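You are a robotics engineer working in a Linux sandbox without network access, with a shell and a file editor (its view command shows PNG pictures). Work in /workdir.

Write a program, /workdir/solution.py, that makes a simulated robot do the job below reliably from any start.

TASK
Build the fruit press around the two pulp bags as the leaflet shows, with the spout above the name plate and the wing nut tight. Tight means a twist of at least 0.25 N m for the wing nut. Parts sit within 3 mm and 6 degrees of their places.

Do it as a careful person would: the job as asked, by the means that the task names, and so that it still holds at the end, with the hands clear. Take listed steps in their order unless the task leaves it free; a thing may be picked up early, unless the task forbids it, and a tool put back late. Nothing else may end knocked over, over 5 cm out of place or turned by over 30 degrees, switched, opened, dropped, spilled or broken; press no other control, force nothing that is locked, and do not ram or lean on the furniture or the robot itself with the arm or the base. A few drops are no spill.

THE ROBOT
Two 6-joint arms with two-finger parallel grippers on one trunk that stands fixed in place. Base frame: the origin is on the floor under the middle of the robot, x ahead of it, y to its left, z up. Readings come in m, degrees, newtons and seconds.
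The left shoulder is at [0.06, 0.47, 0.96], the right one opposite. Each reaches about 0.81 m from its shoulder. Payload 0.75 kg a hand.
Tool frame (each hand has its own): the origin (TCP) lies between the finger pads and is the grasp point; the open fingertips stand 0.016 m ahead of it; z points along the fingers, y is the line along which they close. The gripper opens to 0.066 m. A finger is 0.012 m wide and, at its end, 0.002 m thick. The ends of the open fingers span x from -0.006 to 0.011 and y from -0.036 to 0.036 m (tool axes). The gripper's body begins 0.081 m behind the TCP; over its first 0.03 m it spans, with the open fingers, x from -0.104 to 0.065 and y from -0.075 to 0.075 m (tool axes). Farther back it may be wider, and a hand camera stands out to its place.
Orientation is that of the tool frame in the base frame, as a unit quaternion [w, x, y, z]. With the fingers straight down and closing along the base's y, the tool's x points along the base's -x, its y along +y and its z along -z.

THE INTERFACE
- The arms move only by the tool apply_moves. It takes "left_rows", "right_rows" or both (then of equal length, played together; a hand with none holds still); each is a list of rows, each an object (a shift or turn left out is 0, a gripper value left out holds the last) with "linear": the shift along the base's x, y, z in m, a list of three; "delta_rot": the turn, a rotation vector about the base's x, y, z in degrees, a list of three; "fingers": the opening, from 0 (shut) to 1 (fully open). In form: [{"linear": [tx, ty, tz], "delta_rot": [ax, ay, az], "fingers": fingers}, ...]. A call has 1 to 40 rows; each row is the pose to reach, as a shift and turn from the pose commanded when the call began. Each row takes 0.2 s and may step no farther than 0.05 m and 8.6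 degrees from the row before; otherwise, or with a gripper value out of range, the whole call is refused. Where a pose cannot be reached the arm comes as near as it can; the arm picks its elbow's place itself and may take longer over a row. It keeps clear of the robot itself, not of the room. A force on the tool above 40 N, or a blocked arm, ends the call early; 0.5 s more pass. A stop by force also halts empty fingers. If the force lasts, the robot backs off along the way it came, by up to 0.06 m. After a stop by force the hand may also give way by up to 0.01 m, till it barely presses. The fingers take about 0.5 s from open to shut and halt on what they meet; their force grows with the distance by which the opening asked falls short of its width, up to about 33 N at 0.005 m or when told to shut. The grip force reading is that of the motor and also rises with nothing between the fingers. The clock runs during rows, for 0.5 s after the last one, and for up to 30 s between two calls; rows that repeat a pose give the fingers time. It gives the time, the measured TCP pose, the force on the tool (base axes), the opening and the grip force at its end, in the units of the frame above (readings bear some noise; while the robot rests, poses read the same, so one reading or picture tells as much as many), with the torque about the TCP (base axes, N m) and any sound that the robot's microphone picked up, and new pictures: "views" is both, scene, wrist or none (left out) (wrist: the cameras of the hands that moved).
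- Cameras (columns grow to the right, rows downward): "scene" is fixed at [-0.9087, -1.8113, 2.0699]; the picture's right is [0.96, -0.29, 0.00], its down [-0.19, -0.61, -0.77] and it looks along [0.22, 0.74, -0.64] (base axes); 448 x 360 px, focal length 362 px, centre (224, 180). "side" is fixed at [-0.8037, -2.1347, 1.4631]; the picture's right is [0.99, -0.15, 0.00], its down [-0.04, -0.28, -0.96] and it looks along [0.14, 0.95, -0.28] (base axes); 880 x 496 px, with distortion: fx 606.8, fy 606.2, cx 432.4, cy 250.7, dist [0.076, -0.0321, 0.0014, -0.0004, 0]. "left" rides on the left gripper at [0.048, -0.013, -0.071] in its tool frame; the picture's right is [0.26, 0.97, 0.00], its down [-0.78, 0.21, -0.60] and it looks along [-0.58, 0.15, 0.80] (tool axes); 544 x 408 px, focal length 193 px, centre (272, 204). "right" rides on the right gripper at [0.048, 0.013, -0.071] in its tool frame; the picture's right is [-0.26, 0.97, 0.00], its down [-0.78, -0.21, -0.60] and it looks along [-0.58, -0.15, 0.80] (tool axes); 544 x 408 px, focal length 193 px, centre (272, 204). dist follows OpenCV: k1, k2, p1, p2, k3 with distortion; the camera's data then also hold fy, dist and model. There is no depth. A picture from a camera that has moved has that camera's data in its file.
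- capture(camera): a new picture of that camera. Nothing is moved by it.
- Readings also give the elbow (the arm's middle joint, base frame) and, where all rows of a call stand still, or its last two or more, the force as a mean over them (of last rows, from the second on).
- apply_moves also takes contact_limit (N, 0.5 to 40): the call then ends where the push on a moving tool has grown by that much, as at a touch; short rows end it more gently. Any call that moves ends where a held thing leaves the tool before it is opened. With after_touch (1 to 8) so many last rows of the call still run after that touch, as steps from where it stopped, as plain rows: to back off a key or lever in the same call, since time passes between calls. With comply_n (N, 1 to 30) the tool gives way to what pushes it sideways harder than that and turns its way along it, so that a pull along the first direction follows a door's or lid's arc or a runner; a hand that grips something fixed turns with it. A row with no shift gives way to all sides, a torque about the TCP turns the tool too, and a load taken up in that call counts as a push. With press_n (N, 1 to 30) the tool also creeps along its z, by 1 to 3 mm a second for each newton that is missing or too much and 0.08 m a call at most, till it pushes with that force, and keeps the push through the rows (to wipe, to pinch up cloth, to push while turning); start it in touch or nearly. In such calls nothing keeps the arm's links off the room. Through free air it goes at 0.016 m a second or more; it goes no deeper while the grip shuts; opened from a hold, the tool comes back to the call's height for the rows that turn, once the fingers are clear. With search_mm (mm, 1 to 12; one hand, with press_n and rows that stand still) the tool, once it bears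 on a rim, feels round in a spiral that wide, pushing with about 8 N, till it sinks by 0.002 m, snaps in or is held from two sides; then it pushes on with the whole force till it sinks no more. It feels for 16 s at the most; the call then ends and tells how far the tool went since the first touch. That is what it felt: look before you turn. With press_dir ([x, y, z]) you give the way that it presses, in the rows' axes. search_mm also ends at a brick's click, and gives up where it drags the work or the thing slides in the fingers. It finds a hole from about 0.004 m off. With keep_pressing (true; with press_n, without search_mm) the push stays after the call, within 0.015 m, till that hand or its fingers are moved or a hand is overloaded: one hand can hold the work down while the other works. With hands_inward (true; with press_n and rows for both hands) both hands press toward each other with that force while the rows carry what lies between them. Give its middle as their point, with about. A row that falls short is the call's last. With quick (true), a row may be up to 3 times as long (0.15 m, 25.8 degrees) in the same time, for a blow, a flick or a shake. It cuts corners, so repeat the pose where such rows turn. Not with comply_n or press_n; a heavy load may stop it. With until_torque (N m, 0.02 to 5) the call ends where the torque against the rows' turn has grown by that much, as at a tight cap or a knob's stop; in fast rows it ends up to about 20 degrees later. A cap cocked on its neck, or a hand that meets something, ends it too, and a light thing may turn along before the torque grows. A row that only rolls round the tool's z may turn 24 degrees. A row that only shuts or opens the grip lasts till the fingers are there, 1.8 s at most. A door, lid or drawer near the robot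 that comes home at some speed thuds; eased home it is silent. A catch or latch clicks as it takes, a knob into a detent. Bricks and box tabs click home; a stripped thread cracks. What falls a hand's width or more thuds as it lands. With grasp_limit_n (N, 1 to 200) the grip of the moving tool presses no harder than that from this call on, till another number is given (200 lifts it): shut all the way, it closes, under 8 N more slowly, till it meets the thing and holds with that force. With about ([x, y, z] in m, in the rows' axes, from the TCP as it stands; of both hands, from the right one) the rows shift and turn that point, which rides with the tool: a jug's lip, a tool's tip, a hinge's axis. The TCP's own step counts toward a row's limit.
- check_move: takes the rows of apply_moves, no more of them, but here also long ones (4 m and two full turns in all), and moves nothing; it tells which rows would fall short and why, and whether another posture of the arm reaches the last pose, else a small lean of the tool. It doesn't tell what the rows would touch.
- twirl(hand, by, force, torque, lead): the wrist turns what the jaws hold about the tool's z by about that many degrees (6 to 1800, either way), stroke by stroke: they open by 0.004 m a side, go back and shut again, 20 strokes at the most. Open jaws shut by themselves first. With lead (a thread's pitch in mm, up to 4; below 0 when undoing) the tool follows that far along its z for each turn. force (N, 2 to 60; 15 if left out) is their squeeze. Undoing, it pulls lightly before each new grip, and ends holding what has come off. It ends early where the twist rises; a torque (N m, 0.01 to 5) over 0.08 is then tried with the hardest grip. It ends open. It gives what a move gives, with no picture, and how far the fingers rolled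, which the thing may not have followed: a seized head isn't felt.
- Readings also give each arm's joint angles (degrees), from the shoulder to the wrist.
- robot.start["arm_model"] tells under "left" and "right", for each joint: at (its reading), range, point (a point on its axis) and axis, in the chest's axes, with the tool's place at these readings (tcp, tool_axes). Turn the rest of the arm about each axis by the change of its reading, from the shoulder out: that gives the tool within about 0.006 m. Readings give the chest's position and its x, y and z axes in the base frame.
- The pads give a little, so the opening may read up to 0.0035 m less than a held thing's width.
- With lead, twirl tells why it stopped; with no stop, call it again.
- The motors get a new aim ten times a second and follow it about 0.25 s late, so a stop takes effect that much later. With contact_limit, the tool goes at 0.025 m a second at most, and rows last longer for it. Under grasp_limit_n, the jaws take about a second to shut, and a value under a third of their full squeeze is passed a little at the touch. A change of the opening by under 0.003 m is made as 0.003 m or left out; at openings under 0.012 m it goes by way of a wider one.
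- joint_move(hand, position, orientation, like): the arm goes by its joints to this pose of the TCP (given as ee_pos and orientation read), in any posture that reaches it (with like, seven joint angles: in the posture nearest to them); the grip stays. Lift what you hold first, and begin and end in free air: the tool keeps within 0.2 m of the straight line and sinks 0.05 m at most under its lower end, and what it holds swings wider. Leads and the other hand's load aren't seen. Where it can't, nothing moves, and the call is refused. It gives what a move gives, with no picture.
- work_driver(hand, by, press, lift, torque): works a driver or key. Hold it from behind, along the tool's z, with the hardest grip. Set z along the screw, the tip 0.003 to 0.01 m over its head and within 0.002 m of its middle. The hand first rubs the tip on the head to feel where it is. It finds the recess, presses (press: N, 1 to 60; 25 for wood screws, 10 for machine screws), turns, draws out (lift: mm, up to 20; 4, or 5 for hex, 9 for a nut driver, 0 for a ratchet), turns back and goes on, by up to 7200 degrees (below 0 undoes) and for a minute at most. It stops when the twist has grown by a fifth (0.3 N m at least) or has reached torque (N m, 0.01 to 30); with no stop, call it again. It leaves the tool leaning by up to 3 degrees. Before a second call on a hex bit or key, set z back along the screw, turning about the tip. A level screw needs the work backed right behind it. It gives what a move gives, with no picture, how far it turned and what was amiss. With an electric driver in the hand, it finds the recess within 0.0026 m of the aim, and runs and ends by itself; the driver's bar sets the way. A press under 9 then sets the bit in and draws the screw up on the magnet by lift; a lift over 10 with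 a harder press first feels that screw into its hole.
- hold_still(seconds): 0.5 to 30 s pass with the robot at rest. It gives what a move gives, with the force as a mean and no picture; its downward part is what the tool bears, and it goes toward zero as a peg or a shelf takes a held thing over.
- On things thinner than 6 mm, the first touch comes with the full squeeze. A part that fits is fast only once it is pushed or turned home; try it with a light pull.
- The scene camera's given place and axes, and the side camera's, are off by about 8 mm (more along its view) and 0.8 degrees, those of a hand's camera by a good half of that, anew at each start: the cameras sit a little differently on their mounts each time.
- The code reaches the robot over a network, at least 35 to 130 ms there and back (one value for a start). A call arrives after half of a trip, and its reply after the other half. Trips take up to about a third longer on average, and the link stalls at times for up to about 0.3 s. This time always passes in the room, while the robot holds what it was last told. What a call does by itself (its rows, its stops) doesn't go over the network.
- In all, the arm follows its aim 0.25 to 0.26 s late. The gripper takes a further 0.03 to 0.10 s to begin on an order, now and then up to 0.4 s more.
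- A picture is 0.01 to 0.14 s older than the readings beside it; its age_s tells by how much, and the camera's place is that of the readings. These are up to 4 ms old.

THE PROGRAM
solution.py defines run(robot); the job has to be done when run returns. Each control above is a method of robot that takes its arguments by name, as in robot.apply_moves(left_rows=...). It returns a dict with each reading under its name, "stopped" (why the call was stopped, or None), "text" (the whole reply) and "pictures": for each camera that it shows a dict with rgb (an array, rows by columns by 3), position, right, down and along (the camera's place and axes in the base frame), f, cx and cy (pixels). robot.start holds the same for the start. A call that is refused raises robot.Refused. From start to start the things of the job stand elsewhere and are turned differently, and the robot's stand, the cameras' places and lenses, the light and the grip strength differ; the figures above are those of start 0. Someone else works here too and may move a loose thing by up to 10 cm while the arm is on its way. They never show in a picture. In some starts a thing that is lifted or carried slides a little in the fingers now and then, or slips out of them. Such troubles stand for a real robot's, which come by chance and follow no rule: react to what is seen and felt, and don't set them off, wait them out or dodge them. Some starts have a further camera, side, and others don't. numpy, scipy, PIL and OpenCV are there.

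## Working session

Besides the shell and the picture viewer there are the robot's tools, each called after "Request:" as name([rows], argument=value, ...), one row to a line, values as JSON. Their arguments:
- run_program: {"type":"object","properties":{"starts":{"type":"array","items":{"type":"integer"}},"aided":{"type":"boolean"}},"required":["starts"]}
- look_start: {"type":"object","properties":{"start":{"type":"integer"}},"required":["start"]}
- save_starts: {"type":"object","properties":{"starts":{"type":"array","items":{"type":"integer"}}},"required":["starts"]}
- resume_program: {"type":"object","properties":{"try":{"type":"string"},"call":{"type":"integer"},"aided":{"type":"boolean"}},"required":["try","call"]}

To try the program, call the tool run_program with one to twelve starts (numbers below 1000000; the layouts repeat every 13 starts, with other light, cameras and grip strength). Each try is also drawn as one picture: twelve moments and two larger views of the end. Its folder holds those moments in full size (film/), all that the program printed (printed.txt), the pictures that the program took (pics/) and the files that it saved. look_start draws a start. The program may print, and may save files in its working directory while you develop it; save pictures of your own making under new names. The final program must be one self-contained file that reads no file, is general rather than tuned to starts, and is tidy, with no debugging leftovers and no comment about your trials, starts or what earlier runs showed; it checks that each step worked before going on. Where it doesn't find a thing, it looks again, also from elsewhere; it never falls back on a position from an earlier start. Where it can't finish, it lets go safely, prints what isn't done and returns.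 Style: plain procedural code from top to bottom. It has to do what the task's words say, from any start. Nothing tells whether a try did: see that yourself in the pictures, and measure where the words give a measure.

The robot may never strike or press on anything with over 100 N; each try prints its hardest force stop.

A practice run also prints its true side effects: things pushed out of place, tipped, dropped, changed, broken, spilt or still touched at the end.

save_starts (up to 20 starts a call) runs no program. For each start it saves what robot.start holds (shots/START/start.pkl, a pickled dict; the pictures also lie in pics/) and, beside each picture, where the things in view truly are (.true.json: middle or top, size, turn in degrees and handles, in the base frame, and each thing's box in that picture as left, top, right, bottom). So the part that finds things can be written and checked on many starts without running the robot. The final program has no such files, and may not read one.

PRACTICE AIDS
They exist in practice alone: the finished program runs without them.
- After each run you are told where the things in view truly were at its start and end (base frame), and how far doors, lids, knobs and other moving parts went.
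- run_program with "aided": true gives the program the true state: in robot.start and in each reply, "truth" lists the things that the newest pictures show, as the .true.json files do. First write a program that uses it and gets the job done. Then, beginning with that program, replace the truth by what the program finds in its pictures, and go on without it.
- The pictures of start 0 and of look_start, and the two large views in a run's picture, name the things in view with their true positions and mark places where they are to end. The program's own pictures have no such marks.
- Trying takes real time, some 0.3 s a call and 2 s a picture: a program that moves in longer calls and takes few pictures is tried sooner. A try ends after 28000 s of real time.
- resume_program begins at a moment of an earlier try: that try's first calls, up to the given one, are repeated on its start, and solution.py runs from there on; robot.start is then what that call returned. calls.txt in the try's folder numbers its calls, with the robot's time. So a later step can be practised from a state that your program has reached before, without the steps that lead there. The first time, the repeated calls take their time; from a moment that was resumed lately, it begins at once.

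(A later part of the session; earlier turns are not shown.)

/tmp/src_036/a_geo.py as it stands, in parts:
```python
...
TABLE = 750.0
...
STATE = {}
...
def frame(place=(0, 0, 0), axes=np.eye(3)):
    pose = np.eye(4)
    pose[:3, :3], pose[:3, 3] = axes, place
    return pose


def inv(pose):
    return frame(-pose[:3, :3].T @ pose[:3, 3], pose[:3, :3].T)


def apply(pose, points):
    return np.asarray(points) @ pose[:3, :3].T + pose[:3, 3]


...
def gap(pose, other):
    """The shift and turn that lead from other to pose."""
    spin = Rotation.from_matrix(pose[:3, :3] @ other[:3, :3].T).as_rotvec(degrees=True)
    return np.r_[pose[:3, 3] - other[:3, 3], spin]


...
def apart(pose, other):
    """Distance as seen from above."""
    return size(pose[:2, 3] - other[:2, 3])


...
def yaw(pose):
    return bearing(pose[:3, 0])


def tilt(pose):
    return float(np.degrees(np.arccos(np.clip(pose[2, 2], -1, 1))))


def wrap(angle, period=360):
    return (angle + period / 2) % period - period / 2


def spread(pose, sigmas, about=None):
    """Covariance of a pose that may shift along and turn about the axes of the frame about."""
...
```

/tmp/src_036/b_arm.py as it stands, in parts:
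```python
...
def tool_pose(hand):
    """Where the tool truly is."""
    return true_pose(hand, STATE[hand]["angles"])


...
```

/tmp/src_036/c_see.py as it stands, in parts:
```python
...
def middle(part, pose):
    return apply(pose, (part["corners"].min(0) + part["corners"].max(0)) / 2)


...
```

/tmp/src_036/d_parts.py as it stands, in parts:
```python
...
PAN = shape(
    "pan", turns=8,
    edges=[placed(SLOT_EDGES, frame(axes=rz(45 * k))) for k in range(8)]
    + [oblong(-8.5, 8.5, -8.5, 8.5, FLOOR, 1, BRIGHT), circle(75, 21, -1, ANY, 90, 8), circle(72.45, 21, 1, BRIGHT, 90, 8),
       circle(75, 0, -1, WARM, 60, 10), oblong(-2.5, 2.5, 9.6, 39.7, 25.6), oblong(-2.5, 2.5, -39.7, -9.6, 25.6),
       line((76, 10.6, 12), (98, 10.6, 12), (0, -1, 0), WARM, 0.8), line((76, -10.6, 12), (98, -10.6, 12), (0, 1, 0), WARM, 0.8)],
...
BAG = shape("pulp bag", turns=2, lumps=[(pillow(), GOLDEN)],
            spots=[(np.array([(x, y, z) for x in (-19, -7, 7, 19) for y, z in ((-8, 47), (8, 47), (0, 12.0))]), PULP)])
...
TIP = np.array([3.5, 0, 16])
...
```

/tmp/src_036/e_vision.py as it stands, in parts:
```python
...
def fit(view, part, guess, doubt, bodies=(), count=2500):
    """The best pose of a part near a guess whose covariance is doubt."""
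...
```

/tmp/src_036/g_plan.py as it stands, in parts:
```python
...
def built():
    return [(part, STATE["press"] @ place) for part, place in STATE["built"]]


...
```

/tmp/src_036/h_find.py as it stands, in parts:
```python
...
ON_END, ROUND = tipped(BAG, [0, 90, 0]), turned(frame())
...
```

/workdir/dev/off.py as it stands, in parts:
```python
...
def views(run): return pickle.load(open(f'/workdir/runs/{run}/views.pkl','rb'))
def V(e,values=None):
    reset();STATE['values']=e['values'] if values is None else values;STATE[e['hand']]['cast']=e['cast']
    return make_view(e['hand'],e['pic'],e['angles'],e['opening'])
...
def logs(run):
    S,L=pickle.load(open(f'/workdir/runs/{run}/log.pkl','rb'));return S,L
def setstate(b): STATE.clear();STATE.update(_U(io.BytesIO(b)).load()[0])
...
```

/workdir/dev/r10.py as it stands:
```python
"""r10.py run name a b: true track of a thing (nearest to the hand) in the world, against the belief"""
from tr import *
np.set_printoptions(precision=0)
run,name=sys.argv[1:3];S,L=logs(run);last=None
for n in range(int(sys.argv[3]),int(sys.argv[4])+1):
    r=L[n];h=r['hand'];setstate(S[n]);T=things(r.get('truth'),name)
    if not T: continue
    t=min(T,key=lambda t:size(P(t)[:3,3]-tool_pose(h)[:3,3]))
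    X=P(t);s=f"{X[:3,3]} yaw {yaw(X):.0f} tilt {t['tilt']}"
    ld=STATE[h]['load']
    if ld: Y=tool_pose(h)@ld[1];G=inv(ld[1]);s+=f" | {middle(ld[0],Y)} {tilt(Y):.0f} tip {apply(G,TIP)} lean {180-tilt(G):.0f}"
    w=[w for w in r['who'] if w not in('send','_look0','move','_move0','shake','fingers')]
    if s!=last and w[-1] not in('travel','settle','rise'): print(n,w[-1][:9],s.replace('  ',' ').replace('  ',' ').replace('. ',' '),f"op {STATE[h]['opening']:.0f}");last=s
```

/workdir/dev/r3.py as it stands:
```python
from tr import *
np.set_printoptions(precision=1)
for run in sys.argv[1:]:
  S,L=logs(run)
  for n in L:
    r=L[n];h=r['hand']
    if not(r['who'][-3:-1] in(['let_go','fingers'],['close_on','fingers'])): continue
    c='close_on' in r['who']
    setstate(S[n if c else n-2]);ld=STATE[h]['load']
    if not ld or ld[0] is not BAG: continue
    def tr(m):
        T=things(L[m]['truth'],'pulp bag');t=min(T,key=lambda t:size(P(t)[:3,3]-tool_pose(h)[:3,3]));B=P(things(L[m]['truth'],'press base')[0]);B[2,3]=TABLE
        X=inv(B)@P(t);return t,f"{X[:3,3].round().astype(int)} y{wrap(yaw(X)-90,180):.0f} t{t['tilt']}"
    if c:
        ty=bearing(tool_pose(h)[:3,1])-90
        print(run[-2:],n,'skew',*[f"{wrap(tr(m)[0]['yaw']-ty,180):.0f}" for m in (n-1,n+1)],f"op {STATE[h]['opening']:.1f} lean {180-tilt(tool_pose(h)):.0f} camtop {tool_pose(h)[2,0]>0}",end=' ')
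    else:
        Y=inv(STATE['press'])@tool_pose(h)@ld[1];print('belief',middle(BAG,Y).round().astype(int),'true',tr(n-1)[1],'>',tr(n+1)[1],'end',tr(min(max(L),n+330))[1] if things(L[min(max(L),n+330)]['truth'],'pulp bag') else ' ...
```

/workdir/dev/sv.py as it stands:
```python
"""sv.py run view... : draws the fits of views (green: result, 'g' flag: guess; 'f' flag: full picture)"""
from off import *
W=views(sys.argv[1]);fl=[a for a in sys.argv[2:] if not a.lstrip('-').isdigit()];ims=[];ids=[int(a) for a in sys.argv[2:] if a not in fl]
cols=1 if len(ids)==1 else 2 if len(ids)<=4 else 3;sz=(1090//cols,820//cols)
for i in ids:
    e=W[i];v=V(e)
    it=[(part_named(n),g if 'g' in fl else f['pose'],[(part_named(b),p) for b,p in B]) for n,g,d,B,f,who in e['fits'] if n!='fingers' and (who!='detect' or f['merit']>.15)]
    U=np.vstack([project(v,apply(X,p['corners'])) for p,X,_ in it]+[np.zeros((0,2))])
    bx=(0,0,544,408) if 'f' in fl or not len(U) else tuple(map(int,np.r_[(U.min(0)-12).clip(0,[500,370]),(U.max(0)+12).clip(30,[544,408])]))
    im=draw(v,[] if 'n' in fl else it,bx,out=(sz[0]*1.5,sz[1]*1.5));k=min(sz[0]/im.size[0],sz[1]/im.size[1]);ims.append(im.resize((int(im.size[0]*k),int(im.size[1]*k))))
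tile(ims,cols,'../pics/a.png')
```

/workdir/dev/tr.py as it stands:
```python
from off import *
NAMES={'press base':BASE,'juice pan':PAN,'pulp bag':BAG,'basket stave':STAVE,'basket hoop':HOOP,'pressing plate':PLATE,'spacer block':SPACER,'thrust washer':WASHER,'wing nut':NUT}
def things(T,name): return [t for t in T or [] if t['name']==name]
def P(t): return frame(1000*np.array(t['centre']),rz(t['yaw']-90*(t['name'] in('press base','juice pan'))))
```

```bash
cd /workdir; cat > dev/nr.sh <<'E'
#!/bin/bash
# nr.sh run a b [exclude] [width]: notes of calls a..b
sed 's/  */ /g; s/\[ /[/g; s/\. / /g; s/sight_//; s/pulp //' /workdir/runs/$1/notes.txt | awk -v a=$2 -v b=$3 '{n=substr($1,2)+0} n>=a && n<=b' | grep -v -E "${4:-STOPPED}" | cut -c1-${5:-90}
E
chmod +x dev/nr.sh; dev/nr.sh 036_start49 125 185; dev/nr.sh 036_start46 688 708;  dev/nr.sh 036_start47 246 274 find_press; cd dev; python sv.py 036_start49 31 35 36 38; cp ../pics/a.png ../pics/b.png
```

```text
[126 v30] press base 0.53 0.74 [1 -0.2 -0.3 0 -0 0.2]
[130 v31] MISHAP the pan is not where it was
[136 v32] find_press base 0.72 0.73 [-0 -0.9 -0.9 0.2 0.1 -0.3]
[146 v35] press base 0.52 0.74 [0 1.3 -0.4 -0.1 0 0.3]
[160 v37] load pan 0.11 0.18 [0.5 3.5 -3.6 1.9 -0.9 -0.9]
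[160 v37] load pan 0.72 0.88 [0.4 9.3 -9.1 19.6 -0.8 0.1]
[160 v37] room 7.43
[169 v38] load pan 0.18 0.25 [0.5 3.5 -4.6 1.5 -1.4 -1.6]
[169 v38] load pan 0.71 0.85 [1.3 5.5 -7.6 12.5 -2.8 0 ]
[169 v38] miss [-1.2 -3.7 5 -12.3 2.7 0.1]
[172 v39] load pan 0.67 0.83 [-0.1 0.8 -1.2 1.8 0.1 -0.1]
[172 v39] load pan 0.68 0.83 [-0.1 0.8 -1.1 1.8 0.1 -0.1]
[172 v39] miss [0.8 -0.6 1.9 -1.9 -0.2 0.3]
[174 v40] load pan 0.72 0.83 [0 0 -0 0 0 -0.]
[174 v40] load pan 0.72 0.83 [0 -0 -0 0 0 -0.]
[174 v40] miss [-0.6 -0.2 -0.8 0 -0 -0 ]
[177 v40] down 162.00 [-1.5 -0.1 -2.7 0.4 0 0.2]
[184 v41] load pan 0.65 0.84 [-0 -0 -0.1 0.1 -0 0.1]
[184 v41] load pan 0.65 0.84 [-0 -0 -0.1 0.1 -0 0.1]
[184 v41] miss [0.6 -0.2 2.8 -0.2 -0 -0.2]
[692 v139] loose hoop 0.38 0.54 [0.1 -0.6 0.5 0.1 -0.2 0 ]
[692 v139] loose hoop 0.39 0.55 [0.6 -0.1 -0 0.4 -0.6 0 ]
[692 v139] MISHAP the hoop is not where it was
[698 v140] find_press base 0.39 0.56 [-2.2 3.2 -1.4 -0.3 -0.1 0.1]
[703 v142] loose hoop 0.58 0.77 [-0.3 -0.6 -0.5 0 -0 0 ]
[703 v142] loose hoop 0.59 0.77 [-0.3 -0.6 -0.7 0.9 -1.3 0 ]
[708 v143] loose hoop 0.38 0.56 [-0 -0.4 0.6 0.1 -0.3 -0 ]
[708 v143] loose hoop 0.40 0.58 [0.1 -0.3 0.4 0 -0.8 -0 ]
[708 v143] MISHAP the hoop is not where it was
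[258 v50] loose bag 0.24 0.29 [0.1 -0.6 -0 -0 -0 -0.5]
[258 v50] loose bag 0.38 0.46 [2.2 0.3 5.1 -1.6 3.5 -2.6]
[258 v50] loose bag 0.28 0.31 [-0.5 1.2 0.3 -0 0 -2.1]
[258 v50] loose bag 0.45 0.49 [-1.1 1.2 4.5 -2.7 -0.9 -2.9]
[264 v51] loose bag 0.36 0.47 [-0.4 -0.2 -0.1 0 0 -0.8]
[264 v51] loose bag 0.36 0.48 [-0.6 1 -0.2 2.8 -0.3 -0.2]
[264 v51] loose bag 0.37 0.42 [-0.1 0.8 -0.4 0 0 -0.5]
[264 v51] loose bag 0.44 0.50 [-2.6 0.1 -0.5 -2.6 4.5 -1.9]
[264 v51] MISHAP the bag is not where it was
[274 v53] loose bag 0.42 0.50 [1.5 0.4 -0.4 0 0 -0.1]
[274 v53] loose bag 0.43 0.51 [1.5 0.4 -1.1 0.8 2.4 -0.6]
[274 v53] loose bag 0.43 0.48 [0 -0.1 -0.2 0 -0 0.4]
[274 v53] loose bag 0.43 0.48 [-0.1 0.4 -0.2 1.3 0.3 0.1]
[274 v53] MISHAP the bag is not where it was
```

```bash
cd /workdir/dev; python r10.py 036_start49 'juice pan' 126 180 | sed 's/ tip.*op/ op/' | cut -c1-90| awk 'NR<=14'; ./nr.sh 036_start49 185 280 'load|miss|STOPPED' | head -14; python sv.py 036_start49 31 36 37 41 f n
```

```text
126 look [528 125 763.] yaw -180 tilt 0 op 66
130 look [450 127 763.] yaw 179 tilt 0 op 19
158 close_on [450 127 763.] yaw 178 tilt 0 | [459 126 764.] 0 op 6
159 pick_up [447 134 787.] yaw 178 tilt 20 | [456 128 798.] 0 op 6
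160 look [447 134 787.] yaw 178 tilt 20 | [457 133 789.] 20 op 6
169 look [ 324 -114 964.] yaw 168 tilt 12 | [ 333 -117 965.] 13 op 6
172 look [ 323 -115 967.] yaw 168 tilt 2 | [ 332 -117 968.] 2 op 6
174 look [ 324 -115 970.] yaw 168 tilt 0 | [ 333 -117 971.] 0 op 6
175 sink [ 325 -115 957.] yaw 169 tilt 0 | [ 335 -117 958.] 0 op 6
176 sink [ 326 -115 954.] yaw 169 tilt 0 | [ 335 -117 955.] 0 op 6
177 sink [ 322 -115 952.] yaw 169 tilt 0 | [ 331 -118 954.] 0 op 6
[196 v43] down 9 [0.9 -1.2 6.8 -1.2 -0.5 -0.2]
[205 v44] down 9 [1.2 -0 6.6 -1.1 -0.3 0.2]
[213 v45] down 9 [-0.1 -1.3 5.9 -0.8 -0.7 -0.2]
[226 v47] down 9 [1.5 -1 5.9 -0.6 -0.1 -0.1]
[234 v48] down 9 [-0.1 -1.4 7.3 -1.1 -0.3 -0 ]
[243 v49] down 9 [2.8 -0.6 7.3 -1 -0.3 0.1]
[249 v50] down 9 [-0 -1.7 8.5 -1.3 -0.6 -0.2]
[255 v51] down 9 [0.7 -1.2 7.3 -0.9 -0.6 -0.1]
[268 v53] down 9 [1.1 -1 7.9 -1.1 -0.4 -0.2]
[268 v53] MISHAP the pan does not go down
[276 v54] MISHAP stopped in row 3 (left hand): the force on the tool passed its limit at 5
[278 v54] room -23.39
```

View /workdir/pics/a.png

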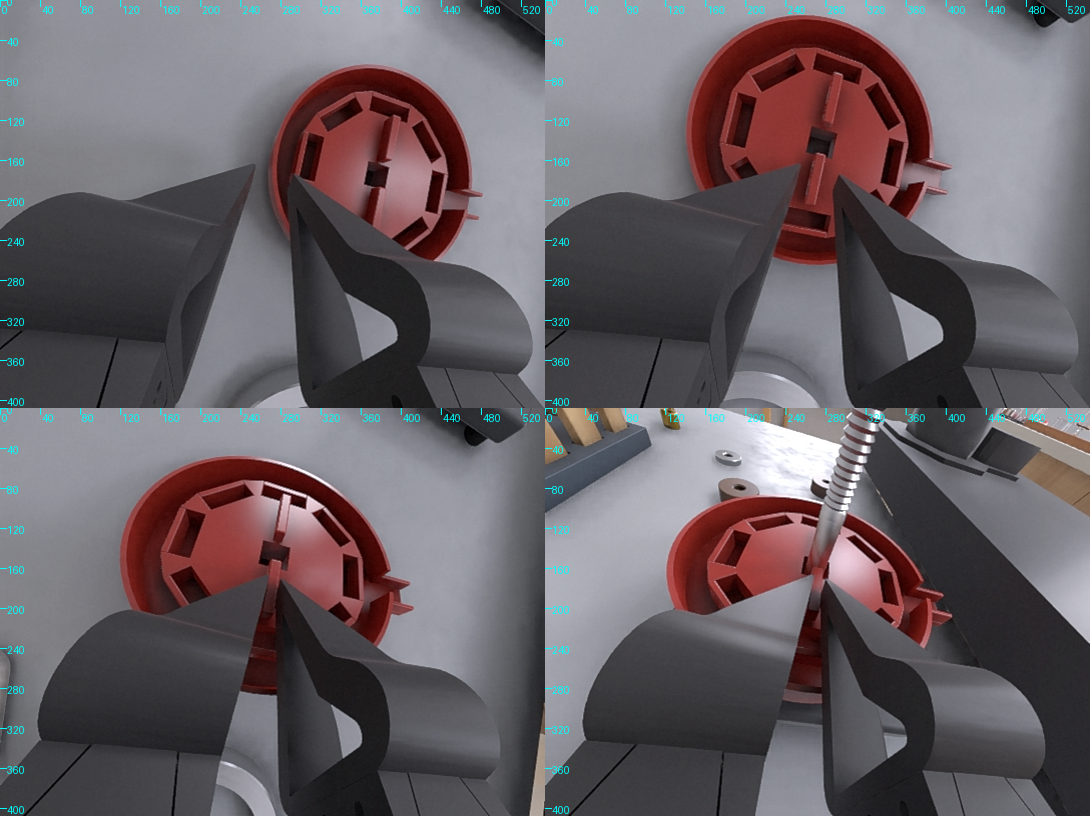

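```bash
cd /workdir/dev; python - <<'E'
from tr import *
np.set_printoptions(precision=1)
S,L=logs('036_start49')
for n in (193,194,195,196,202,204,205,267,268,269,274,275,276,277,278,279,280,281):
    r=L[n];setstate(S[n]);B=P(things(r['truth'],'press base')[0]);B[2,3]=TABLE;t=things(r['truth'],'juice pan')[0];X=inv(B)@P(t)@frame([-11.5,0,-13])
    ld=STATE['left']['load'];Y=inv(STATE['press'])@tool_pose('left')@ld[1]
    print(n,[w for w in r['who'] if w not in('send','_look0','move','shake','fingers')][-1],X[:3,3].round().astype(int),round(yaw(X)),t['tilt'],'|',Y[:3,3].round().astype(int),round(yaw(Y)),round(tilt(Y)),np.round(r['left_force']).astype(int))
E
```

```text
193 look [-1  0 51] -1 1 | [ 0  0 53] 0 0 [-1  1 -4]
194 sink [-1  1 46] -1 1 | [ 0  1 47] 0 1 [-4  5  0]
195 sink [-1  1 46] -1 1 | [-1  1 48] 0 1 [-2  4 -2]
196 sink [-1  1 46] -1 1 | [-1  1 48] 0 1 [-2  4  1]
202 look [-1  2 53] -1 1 | [ 0  2 55] 0 0 [ 1 -2 -6]
204 sink [-3  2 48] -1 1 | [-2  2 49] 0 1 [-2  1 -1]
205 sink [-1  1 46] 0 1 | [-1  1 48] 0 1 [ 1  1 -2]
267 sink [-3  2 47] -1 1 | [-2  2 48] 0 1 [ 1  2 -1]
268 sink [-3  2 47] -1 1 | [-2  2 49] 0 1 [-3  6  3]
269 let_off [-3  2 47] -1 1 | [-3  2 49] 0 1 [-4  7  4]
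274 travel [ 124 -346   37] -110 2 | [ 126 -344   39] -109 2 [-6  5 22]
275 look [ 124 -346   37] -110 2 | [ 125 -344   38] -109 2 [-6  5 22]
276 sink [ 123 -346   37] -110 2 | [ 125 -344   39] -109 2 [-2  2  3]
277 let_off [ 123 -345   37] -110 2 | [ 125 -344   38] -109 3 [-2  2 -2]
278 rise [ 112 -336   32] -108 9 | [ 113 -334   34] -108 9 [ 5 -2 -6]
279 travel [ 119 -343   31] -109 4 | [ 121 -342   32] -109 4 [ 2 -3 13]
280 look [ 119 -343   31] -109 4 | [ 121 -342   32] -109 4 [ 2 -2 13]
281 sink [ 119 -343   33] -109 4 | [ 121 -341   34] -109 4 [-1  0  3]
```

```bash
cd /workdir/dev; cat > r15.py <<'E'
from tr import *
for run in sys.argv[1:]:
  S,L=logs(run);o=[]
  for n in sorted(L):
    r=L[n]
    if 'look' not in r['who'] or r['hand']!='left' or n>330: continue
    setstate(S[n]);ld=STATE['left']['load']
    if ld and ld[0] is PAN: G=inv(ld[1]);o.append((apply(G,TIP),180-tilt(G),r['left_finger_force']))
  if o: print(run[-2:],f"y{abs(o[0][0][1]):.0f} z{o[0][0][2]:.1f} lean {o[0][1]:.0f}>{o[-1][1]:.0f} F{o[0][2]:.0f}",end='; ')
E
python r15.py $(cd ../runs; ls -d 032* 036*); echo; python r10.py 036_start51 'pulp bag' 175 262 | sed 's/ lean.*op/ op/' | cut -c1-95 | grep -v -E 'sink|view_from'; ./nr.sh 036_start51 175 212 'press|check_seat|STOPPED' 70
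```

```text
20 y27 z20.1 lean 38>39 F33; 21 y27 z21.2 lean 38>41 F32; 22 y27 z19.8 lean 38>38 F23; 23 y27 z21.2 lean 38>38 F28; 25 y27 z20.2 lean 38>41 F24; 28 y27 z20.8 lean 38>43 F33; 30 y27 z20.1 lean 38>38 F32; 42 y27 z20.2 lean 38>39 F24; 43 y28 z20.9 lean 38>40 F28; 44 y26 z20.6 lean 38>38 F33; 45 y27 z20.0 lean 38>38 F32; 46 y28 z19.3 lean 38>38 F33; 47 y27 z20.1 lean 38>39 F34; 48 y27 z21.1 lean 38>38 F26; 49 y26 z24.9 lean 58>74 F20; 50 y27 z20.6 lean 45>45 F33; 51 y27 z19.7 lean 38>38 F33; 52 y27 z20.2 lean 38>39 F33; 54 y27 z20.2 lean 38>39 F22; 
175 let_go [637 300 781.] yaw -7 tilt 0 op 12
187 close_on [638 300 782.] yaw -7 tilt 0 | [635 301 781.] 0 tip [-13 0 31.] op 27
188 pick_up [638 300 821.] yaw -7 tilt 0 | [635 301 821.] 0 tip [-13 0 31.] op 27
189 look [638 300 820.] yaw -7 tilt 0 | [633 301 822.] 0 tip [-11 -0 29.] op 27
199 look [ 357 -125 837.] yaw -105 tilt 0 | [ 350 -122 837.] 0 tip [-10 -0 28.] op 27
203 let_go [ 358 -127 826.] yaw -104 tilt 0 op 36
229 close_on [ 358 -128 826.] yaw -105 tilt 0 | [ 352 -126 826.] 0 tip [-20 -0 30.] op 25
230 pick_up [ 358 -127 860.] yaw -104 tilt 0 | [ 352 -125 860.] 0 tip [-20 -0 30.] op 25
231 look [ 357 -127 860.] yaw -105 tilt 1 | [ 350 -125 860.] 0 tip [-21 0 30.] op 25
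238 look [ 357 -124 836.] yaw -105 tilt 6 | [ 350 -122 838.] 0 tip [-20 0 30.] op 24
243 look [ 355 -124 832.] yaw -105 tilt 20 | [ 349 -119 835.] 1 tip [-16 0 32.] op 23
248 look [ 360 -124 832.] yaw -103 tilt 54 | [ 353 -119 832.] 1 tip [-10 1 47.] op 17
251 let_off [ 349 -147 826.] yaw -25 tilt 90 op 0
[176 v36] SITS pan 2.04 [0.3 -0.3 2.6 0.3 0.2 0.3]
[176 v36] STEP 3 bag 502.80
[181 v37] loose bag 0.45 0.53 [0.8 -2.3 1.8 0 -0 -2.4]
[181 v37] loose bag 0.53 0.64 [1.2 -1.5 2.8 1.3 -5.2 -1.2]
[189 v38] load bag 0.40 0.52 [-1.9 0.2 1.7 -0 -0 -0 ]
[189 v38] load bag 0.46 0.61 [-2.8 0.2 2.3 0 -0 0.1]
[189 v38] room 5.34
[199 v39] load bag 0.31 0.50 [0.2 1 0.4 -0 0 0 ]
[199 v39] load bag 0.32 0.52 [0.4 1.5 0.7 -0 -0 0.3]
[199 v39] miss [0 -1.1 2.1 0 -0.1 0.5]
[202 v39] down 0.50 [0.7 -0.7 -0.1 -0.4 -0.1 -0 ]
[205 v40] SITS bag 1.87 [0.6 -1 -0.1 -0 -0 0.9]
[210 v41] SITS bag 2.05 [-0.2 -2.6 0 0 0 0.1]
[210 v41] loose bag 0.58 0.64 [-0 -0 0.1 -0 0 0 ]
[210 v41] loose bag 0.65 0.72 [-1.3 0.1 -0.5 0.6 2.6 -1.2]
[210 v41] MISHAP the bag does not sit at its place
```

```bash
cd /workdir/dev; cat > r16.py <<'E'
"""bag seat checks against truth (press frame), and the merit of the bag turned on end"""
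from tr import *
f=lambda v:','.join(f'{x:.1f}' for x in v[:2])+f',{v[2]:.0f}'
for run in sys.argv[1:]:
  S,L=logs(run);o=[]
  for e in views(run):
    F=[x for x in e['fits'] if x[5]=='check_seat' and x[0]=='pulp bag']
    if not F: continue
    v=V(e);setstate(S[e['call']-1]);g=F[0][1];p=F[0][4]['pose'];R=STATE['press'][:3,:3];m=gap(p,g)
    B=P(things(e['truth'],'press base')[0]);B[2,3]=TABLE;G=inv(STATE['press'])@g
    X=min((inv(B)@P(t) for t in things(e['truth'],'pulp bag')),key=lambda X:apart(X,G))
    a,b=[fit(v,BAG,q,spread(q,[3,3,2,.3,.3,3],frame(middle(BAG,q))),built()[:2])['merit'] for q in (p,p@ON_END)]
    o.append(f"{'c' if e['who']=='close_view' else 'f'}{tilt(v['camera']):.0f} {f(np.r_[m[:2]@R[:2,:2],m[5]])} T {f(np.r_[X[:2,3]-G[:2,3],wrap(yaw(X)-90,180)])} r{b/a:.2f}")
  print(run[-2:],' | '.join(o))
E
python r16.py $(cd ../runs; ls -d 036* | grep -v 49)
```

```text
42 f161 0.2,1.4,-1 T -0.0,1.1,0 r1.02 | f161 -0.9,1.0,-1 T -1.6,2.7,0 r0.96 | c166 -2.0,2.6,-1 T -1.6,2.7,0 r1.04 | f169 -0.3,0.8,-0 T -1.5,1.7,1 r0.89
43 f161 -2.0,0.8,-1 T -1.3,0.3,-1 r1.00 | f168 -0.7,0.6,-1 T -0.9,0.2,-1 r0.96
44 f168 0.9,0.1,-1 T 2.1,-0.6,-2 r1.00 | f168 -0.8,1.1,-1 T -1.1,0.8,0 r0.93
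45 f168 -0.9,0.9,-1 T -1.5,1.2,-1 r0.92 | f168 0.8,-1.1,-1 T 0.3,-0.5,-1 r0.88
46 f162 -0.8,1.4,-0 T -1.3,0.7,-1 r0.99 | c166 -0.8,1.6,1 T -1.3,0.7,-1 r0.82 | f169 0.6,-1.2,-0 T -0.7,-1.1,0 r0.87
47 f168 1.0,0.9,-2 T 0.0,1.9,-2 r1.01
48 f104 -1.1,-0.8,-1 T -2.2,0.0,-2 r1.05 | c166 -1.1,0.3,-1 T -2.2,0.0,-2 r0.92 | f119 0.9,0.8,-1 T -0.2,1.4,-0 r1.01
50 f162 -0.8,-0.5,-1 T -1.7,-0.8,-1 r0.97 | f168 0.1,-0.0,-1 T -1.3,0.3,-1 r0.95
51 f105 -0.8,0.8,1 T -1.5,1.2,-0 r1.02 | c166 -0.4,2.6,0 T -1.5,1.2,-0 r0.94 | f121 2.8,-0.0,0 T 2.4,22.8,79 r0.78 | c166 0.8,3.2,-6 T 2.4,22.8,79 r0.87
52 f119 0.4,-0.3,0 T -0.1,-0.1,0 r1.04 | f119 1.3,-1.0,-1 T 1.3,-0.7,-1 r0.99
54 f162 0.7,-0.2,-1 T 0.4,-0.7,-1 r1.01 | f161 0.6,0.9,-0 T -0.4,0.7,0 r0.95 | c166 0.1,-0.0,-0 T -0.4,0.7,0 r0.83
```

```bash
cd /workdir/dev; python r3.py $(cd ../runs; ls -d 036* | grep -v -E '49|51') | sed 's/skew.*camtop [A-Za-z]* //; s/belief \[[^]]*\] //; s/  */ /g; s/\[ /[/g' | cut -c1-90; ./nr.sh 036_start42 300 400 'press|STOPPED|load' 70 | head -24
```

```text
42 327 true [91 -220 33] y-81 t6 > [95 -221 27] y-81 t0 end [21 2 76] y1 t0
42 349 true [94 -223 30] y-80 t9 > [99 -223 27] y-80 t0 end [21 2 76] y1 t0
42 366 true [93 -222 30] y-80 t8 > [98 -222 27] y-80 t0 end [21 2 76] y1 t0
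42 381 true [94 -222 30] y-80 t9 > [99 -222 27] y-80 t0 end [21 2 76] y1 t0
42 398 true [94 -222 30] y-80 t8 > [99 -222 27] y-80 t0 end [21 2 76] y1 t0
42 418 true [-22 1 76] y0 t0 > [-23 1 76] y0 t0 end [-22 1 76] y0 t0
42 444 true [21 3 76] y0 t0 > [21 3 76] y0 t0 end [21 2 76] y1 t0
42 516 true [21 2 76] y1 t0 > [21 2 76] y1 t0 end [21 2 76] y3 t0
43 269 true [-24 0 76] y-1 t1 > [-24 0 76] y-1 t0 end [-25 0 76] y-0 t0
43 300 true [21 1 77] y-1 t0 > [22 0 76] y-1 t0 end [21 1 76] y-1 t0
44 194 true [116 -224 31] y-78 t9 > [123 -224 27] y-78 t0 end [21 1 76] y0 t0
44 213 true [-20 -1 77] y-2 t1 > [-20 -1 76] y-2 t0 end [-20 -1 76] y-1 t0
44 246 true [22 0 77] y0 t1 > [21 1 76] y0 t0 end [22 1 76] y0 t0
45 235 true [-24 1 78] y-1 t0 > [-24 1 76] y-1 t0 end [-24 1 76] y-1 t0
45 269 true [23 0 77] y-1 t0 > [23 0 76] y-1 t0 end [23 0 76] y-2 t0
46 227 true [113 -196 32] y-38 t6 > [117 -194 27] y-39 t0 end [22 0 76] y0 t0
46 247 true [-24 1 76] y-1 t0 > [-24 1 76] y-1 t0 end [-24 1 76] y0 t0
46 282 true [22 -2 77] y0 t0 > [22 -1 76] y0 t0 end [22 -1 76] y-1 t0
47 205 true [-22 2 77] y-2 t0 > [-22 2 76] y-2 t0 end [-22 2 76] y-2 t0
47 242 true [-24 -1 80] y-2 t1 > [-25 0 76] y-2 t0 end [-24 -1 76] y-2 t0
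48 303 true [22 0 77] y-0 t2 > [22 1 76] y-0 t0 end [22 1 76] y-0 t0
50 273 true [-24 -1 76] y-1 t1 > [-24 -1 76] y-1 t0 end [-23 -1 76] y2 t0
50 303 true [21 0 77] y-1 t0 > [21 0 76] y-1 t0 end [22 0 76] y0 t0
52 313 true [-23 1 77] y0 t1 > [-23 0 76] y0 t0 end [-23 0 76] y0 t0
52 357 true [24 0 76] y-1 t1 > [24 -1 76] y-1 t0 end [24 -1 76] y-1 t0
54 247 true [-22 -1 76] y-1 t0 > [-22 -1 76] y-1 t0 end [-23 -2 76] y-1 t0
54 291 true [22 1 76] y0 t1 > [22 1 76] y0 t0 end [22 0 76] y0 t0
[300 v55] down 9 [0.9 0.1 5.7 -0.5 -0.7 -0.2]
[306 v56] miss [-0.2 0.9 -1.5 -0.4 0.3 -0 ]
[308 v56] down 9 [0.2 0.9 0.7 0 0 0 ]
[311 v56] down 0 [0.9 0.8 2 -0.1 -0.1 -0.3]
[314 v57] check_seat pan 0.78 0.83 [0.7 -0.5 2.2 -0.3 -0.1 -0.5]
[314 v57] check_seat pan 0.78 0.83 [0.7 -0.5 2.2 -0.2 -0.1 -0.5]
[314 v57] SITS pan 2.04 [0.7 -0.5 2.2 -0.3 -0.1 -0.5]
[314 v57] STEP 3 bag 879.40
[320 v58] loose bag 0.50 0.57 [0.3 0.4 -1.1 -0 -0 0.3]
[320 v58] loose bag 0.65 0.74 [-0.9 0.7 -4.8 0.6 6.9 0.8]
[329 v59] room 5.76
[342 v61] loose bag 0.26 0.53 [-2.2 1.6 -0.5 0 0 -2.3]
[342 v61] loose bag 0.37 0.77 [-0.2 0.6 -5.6 -2.8 -8.2 -1.1]
[351 v62] room 6.45
[360 v64] loose bag 0.27 0.55 [-2.6 1.4 -0.6 -0 0 -0.4]
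[360 v64] loose bag 0.37 0.78 [-1.5 0.4 -4 -2.6 -8.2 0.2]
[368 v65] room 6.30
[376 v67] loose bag 0.30 0.61 [-2.3 0.6 -0.5 -0 0 -0.3]
[376 v67] loose bag 0.39 0.79 [-0.5 -0.5 -3.1 -2.6 -8.5 0.1]
[383 v68] room 7.20
[392 v70] loose bag 0.27 0.56 [-2.6 1.2 -0.6 -0 0 -0.7]
[392 v70] loose bag 0.38 0.78 [-1 0.1 -4.3 -2.6 -7.7 0.3]
[400 v71] MISHAP no grip on the bag suits
```

```bash
cd /workdir; wc -l src/*.py; cat src/a_geo.py src/b_arm.py
```

```text
  100 src/a_geo.py
  193 src/b_arm.py
  117 src/c_see.py
   83 src/d_parts.py
  254 src/e_vision.py
  158 src/f_calib.py
   75 src/g_plan.py
  190 src/h_find.py
  209 src/i_hand.py
  246 src/j_build.py
   34 src/z_run.py
 1659 total
"""Builds the fruit press. Lengths are in mm, angles in degrees, poses are 4 x 4 matrices."""
import cv2
import numpy as np
from scipy.optimize import least_squares
from scipy.spatial import ConvexHull
from scipy.spatial.transform import Rotation

TABLE = 750.0
HANDS = ("left", "right")
STATE = {}


class Mishap(Exception):
    """Something did not go as meant; the step can be tried again."""


# ---------------------------------------------------------------- geometry

def turn(vector):
    return cv2.Rodrigues(np.radians(np.asarray(vector, float)))[0]


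def rz(angle):
    return turn([0, 0, angle])


def ry(angle):
    return turn([0, angle, 0])


def frame(place=(0, 0, 0), axes=np.eye(3)):
    pose = np.eye(4)
    pose[:3, :3], pose[:3, 3] = axes, place
    return pose


def inv(pose):
    return frame(-pose[:3, :3].T @ pose[:3, 3], pose[:3, :3].T)


def apply(pose, points):
    return np.asarray(points) @ pose[:3, :3].T + pose[:3, 3]


def shifted(pose, shift):
    return frame(pose[:3, 3] + shift, pose[:3, :3])


def raised(pose, height):
    return shifted(pose, [0, 0, height])


def turned(pose, count=24):
    """A pose with its turns about its own z."""
    return [pose @ frame(axes=rz(360 * k / count)) for k in range(count)]


def nudge(pose, step):
    return frame(pose[:3, 3] + step[:3], turn(step[3:]) @ pose[:3, :3])


def gap(pose, other):
    """The shift and turn that lead from other to pose."""
    spin = Rotation.from_matrix(pose[:3, :3] @ other[:3, :3].T).as_rotvec(degrees=True)
    return np.r_[pose[:3, 3] - other[:3, 3], spin]


def size(vector):
    return float(np.linalg.norm(vector))


def apart(pose, other):
    """Distance as seen from above."""
    return size(pose[:2, 3] - other[:2, 3])


def bearing(vector):
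    return float(np.degrees(np.arctan2(vector[1], vector[0])))


def yaw(pose):
    return bearing(pose[:3, 0])


def tilt(pose):
    return float(np.degrees(np.arccos(np.clip(pose[2, 2], -1, 1))))


def wrap(angle, period=360):
    return (angle + period / 2) % period - period / 2


def spread(pose, sigmas, about=None):
    """Covariance of a pose that may shift along and turn about the axes of the frame about."""
    about = frame(pose[:3, 3]) if about is None else about
    axes, lever = about[:3, :3].T, pose[:3, 3] - about[:3, 3]
    modes = np.block([[axes, np.zeros((3, 3))], [np.radians(np.cross(axes, lever)), axes]])
    return modes.T @ np.diag(np.square(sigmas)) @ modes


# ---------------------------------------------------------------- arms

SIDE = {"left": -1, "right": 1}
SHOULDER = {"left": np.array([60, 470, 960.0]), "right": np.array([60, -470, 960.0])}
UPPER_ARM, ELBOW_BEND, FOREARM, WRIST = 305.86, 11.227, 300.0, 199.7
LOWEST = np.array([-120, -60, 27, -150, 10, -170])
HIGHEST = np.array([120, 66, 160, 150, 120, 170])
FRICTION = np.array([0.3, 0.7, 0.45, 0.1, 0.1, 0.3])    # how far each joint trails its command
SAG = np.array([0, 0.15, 0.17, 0.8, 0.6, 0])            # degrees for each N m of weight
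DOWN = np.diag([-1.0, 1, -1])
OPEN = 66.0


def links(hand, q):
    """The tool's pose, and a point and the axis of each joint."""
    side = SIDE[hand]
    waist = rz(side * q[0])
    fore = waist @ ry(q[1] + q[2])
    rolled = fore @ rz(side * q[3])
    axes = rolled @ ry(q[4]) @ rz(side * q[5])
    shoulder = SHOULDER[hand]
    elbow = shoulder + UPPER_ARM * (waist @ ry(q[1] + ELBOW_BEND))[:, 2]
    wrist = elbow + FOREARM * fore[:, 2]
    return (frame(wrist + WRIST * axes[:, 2], axes), [shoulder, shoulder, elbow, wrist, wrist, wrist],
            [side * waist[:, 2], waist[:, 1], waist[:, 1], side * fore[:, 2], rolled[:, 1], side * axes[:, 2]])


def solve(hand, pose):
    """Joint angles for a pose; the arm is stretched where the pose is too far."""
    side = SIDE[hand]
    wrist = pose[:3, 3] - WRIST * pose[:3, 2] - SHOULDER[hand]
    bend = np.arccos(np.clip((wrist @ wrist - UPPER_ARM ** 2 - FOREARM ** 2) / (2 * UPPER_ARM * FOREARM), -1, 1))
    upper = np.arctan2(size(wrist[:2]), wrist[2]) - np.arctan2(FOREARM * np.sin(bend), UPPER_ARM + FOREARM * np.cos(bend))
    rest = (rz(bearing(wrist)) @ ry(np.degrees(upper + bend))).T @ pose[:3, :3]
    return np.array([side * bearing(wrist), np.degrees(upper) - ELBOW_BEND, np.degrees(bend) + ELBOW_BEND,
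                     side * bearing(rest[:, 2]), tilt(rest), side * bearing([-rest[2, 0], rest[2, 1]])])


def sag(hand, q):
    """How far the arm's own weight pulls each joint off its command."""
    tool, points, axes = links(hand, q)
    shoulder, elbow, wrist = points[1:4]
    masses = [(0.79, shoulder + 0.68 * (elbow - shoulder), 2), (0.73, elbow + 0.62 * (wrist - elbow), 3),
              (0.72, wrist + 92 * tool[:3, 2] - 10 * tool[:3, 0], 6)]
    return SAG * [sum(np.cross(centre - points[j], [0, 0, -0.00981 * mass]) @ axes[j]
                      for mass, centre, borne_by in masses if j < borne_by) for j in range(6)]


def errors(hand, values=None):
    """The calibration of an arm: six joint offsets, the shift and turn of its camera, the shift of its shoulder."""
    start = 15 * HANDS.index(hand)
    return (STATE["values"] if values is None else values)[start:start + 15]


def true_pose(hand, angles, values=None):
    known = errors(hand, values)
    return shifted(links(hand, angles + known[:6])[0], known[12:])


def motor_angles(hand, pose):
    known = errors(hand)
    return solve(hand, shifted(pose, -known[12:])) - known[:6]


def leeway(hand, pose):
    """How far inside their working ranges the joints are at a pose."""
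    q = motor_angles(hand, pose)
    return min((q - LOWEST).min(), (HIGHEST - q).min())


def tool_pose(hand):
    """Where the tool truly is."""
    return true_pose(hand, STATE[hand]["angles"])


def aim(hand):
    """Where the tool was last sent."""
    return true_pose(hand, STATE[hand]["aim"])


def heading(hand, place):
    return bearing(np.asarray(place)[:2] - SHOULDER[hand][:2])


def leaning(toward, lean, roll=0):
    """Tool axes with the fingers pointing lean degrees off the vertical, toward a bearing."""
    return rz(toward) @ ry(-lean) @ DOWN @ rz(roll)


def take_readings(reply):
    STATE["reply"] = reply
    for hand in HANDS:
        axes = Rotation.from_quat(np.roll(reply[hand + "_orientation"], -1)).as_matrix()
        STATE[hand]["angles"] = solve(hand, frame(1000 * np.array(reply[hand + "_ee_pos"]), axes))
        STATE[hand]["opening"] = 1000 * reply[hand + "_opening"]


def correct_command(hand, gain):
    """Brings the notion of the commanded pose into line with where the free arm rests."""
    arm = STATE[hand]
    miss = gap(links(hand, arm["angles"])[0], links(hand, arm["aim"])[0])
    if size(miss[:3]) > 8 or size(miss[3:]) > 2.5:
        gain = 1
    arm["command"] = nudge(arm["command"], gain * miss)


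def send(hand, path, opening=None, gain=0.0, **options):
    """Plays a list of motor angles, one for each row. False if the torque asked for ended it."""
    arm = STATE[hand]
    while path:
        piece, path = path[:22], path[22:]
        poses = [links(hand, q - sag(hand, q))[0] for q in piece]
        steps = [gap(pose, arm["command"]) for pose in poses]
        count = int(max(size(steps[0][:3]) / 40, size(steps[0][3:]) / 7)) + 1
        steps = [steps[0] * k / count for k in range(1, count)] + steps
        rows = [{"linear": (step[:3] / 1000).tolist(), "delta_rot": step[3:].tolist()} for step in steps]
        if opening is not None:
            rows[0]["fingers"] = float(np.clip(opening / OPEN, 0, 1))
        take_readings(STATE["robot"].apply_moves(**{hand + "_rows": rows}, **options))
        arm["command"], arm["aim"] = poses[-1], piece[-1]
        if STATE["reply"]["stopped"]:
            arm["aim"] = arm["angles"]
            arm["command"] = links(hand, arm["angles"] - sag(hand, arm["angles"]) / 2)[0]
            if "until_torque" in options:
                return False
            raise Mishap(STATE["reply"]["stopped"])
    if gain:
        correct_command(hand, gain)
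    return True


def route(hand, start, goal, pace):
    """Motor angles along a straight line, eased at both ends; pace is the longest step."""
    first, last = motor_angles(hand, start), motor_angles(hand, goal)
    swing = np.abs(last - first)
    spin = swing[5] + 0.5 * (swing[0] + swing[3] + swing[4])
    count = max(1, int(np.ceil(1.3 * max(size(goal[:3, 3] - start[:3, 3]) / pace, spin / 7))))
    while True:
        shares = np.linspace(0, 1, count + 1)
        shares -= 0.3 * np.sin(2 * np.pi * shares) / (2 * np.pi)
        poses = [frame(start[:3, 3] + share * (goal[:3, 3] - start[:3, 3]),
                       true_pose(hand, first + share * (last - first))[:3, :3]) for share in shares]
        if max(size(gap(a, b)[3:]) for a, b in zip(poses, poses[1:])) < 7:
            return [motor_angles(hand, pose) for pose in poses]
        count += 1 + count // 6


def move(hand, *goals, pace=30.0, opening=None, free=True, **options):
    """Moves the tool through poses, leading each joint by its friction. free says that it ends touching nothing."""
    path, start = [STATE[hand]["aim"]], aim(hand)
    for goal in goals:
        if leeway(hand, goal) < min(-5, leeway(hand, start) - 1):
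            raise Mishap("a place is out of reach")
        path += route(hand, start, goal, pace)[1:]
        start = goal
    rows, lead = [path[0]], np.zeros(6)
    for before, q in zip(path, path[1:]):
        lead = np.clip(lead + 4 * (q - before), -1, 1)
        rows.append(q + lead * FRICTION)
    return send(hand, rows + [rows[-1], rows[-1], path[-1]], opening, 0.5 * free, **options)


def shake(hand, goal, gain=0.0):
    """Shakes the joints free of their friction."""
    q = motor_angles(hand, goal)
    send(hand, [q + (-1) ** k * (2.4 - 0.2 * k) * FRICTION * [1, 1, -1, 1, 1, 1] for k in range(13)], gain=gain)


def settle(hand, goal, within=0.7):
    """Brings the free tool to rest near a goal."""
    if size(gap(goal, aim(hand))) > 4:
        move(hand, goal, pace=10)
    for gain in (0.9, 0.6, 0.6, 0.6):
        shake(hand, goal, gain)
        if size(gap(tool_pose(hand), goal)[:3] * [1, 1, 0.7]) < within:
            break


def sink(hand, goal):
    """Brings the tool the last bit to a goal at which it may touch something."""
    move(hand, goal, pace=5, free=False)
    shake(hand, goal)
    miss = gap(goal, tool_pose(hand))[:3]
    if size(miss) > 1.5:
        shake(hand, shifted(goal, miss.clip(-3, 3)))


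def fingers(hand, opening, **options):
    """Opens or shuts the jaws and gives the opening that they reach."""
    send(hand, [STATE[hand]["aim"]] * 6, opening, **options)
    return STATE[hand]["opening"]
```

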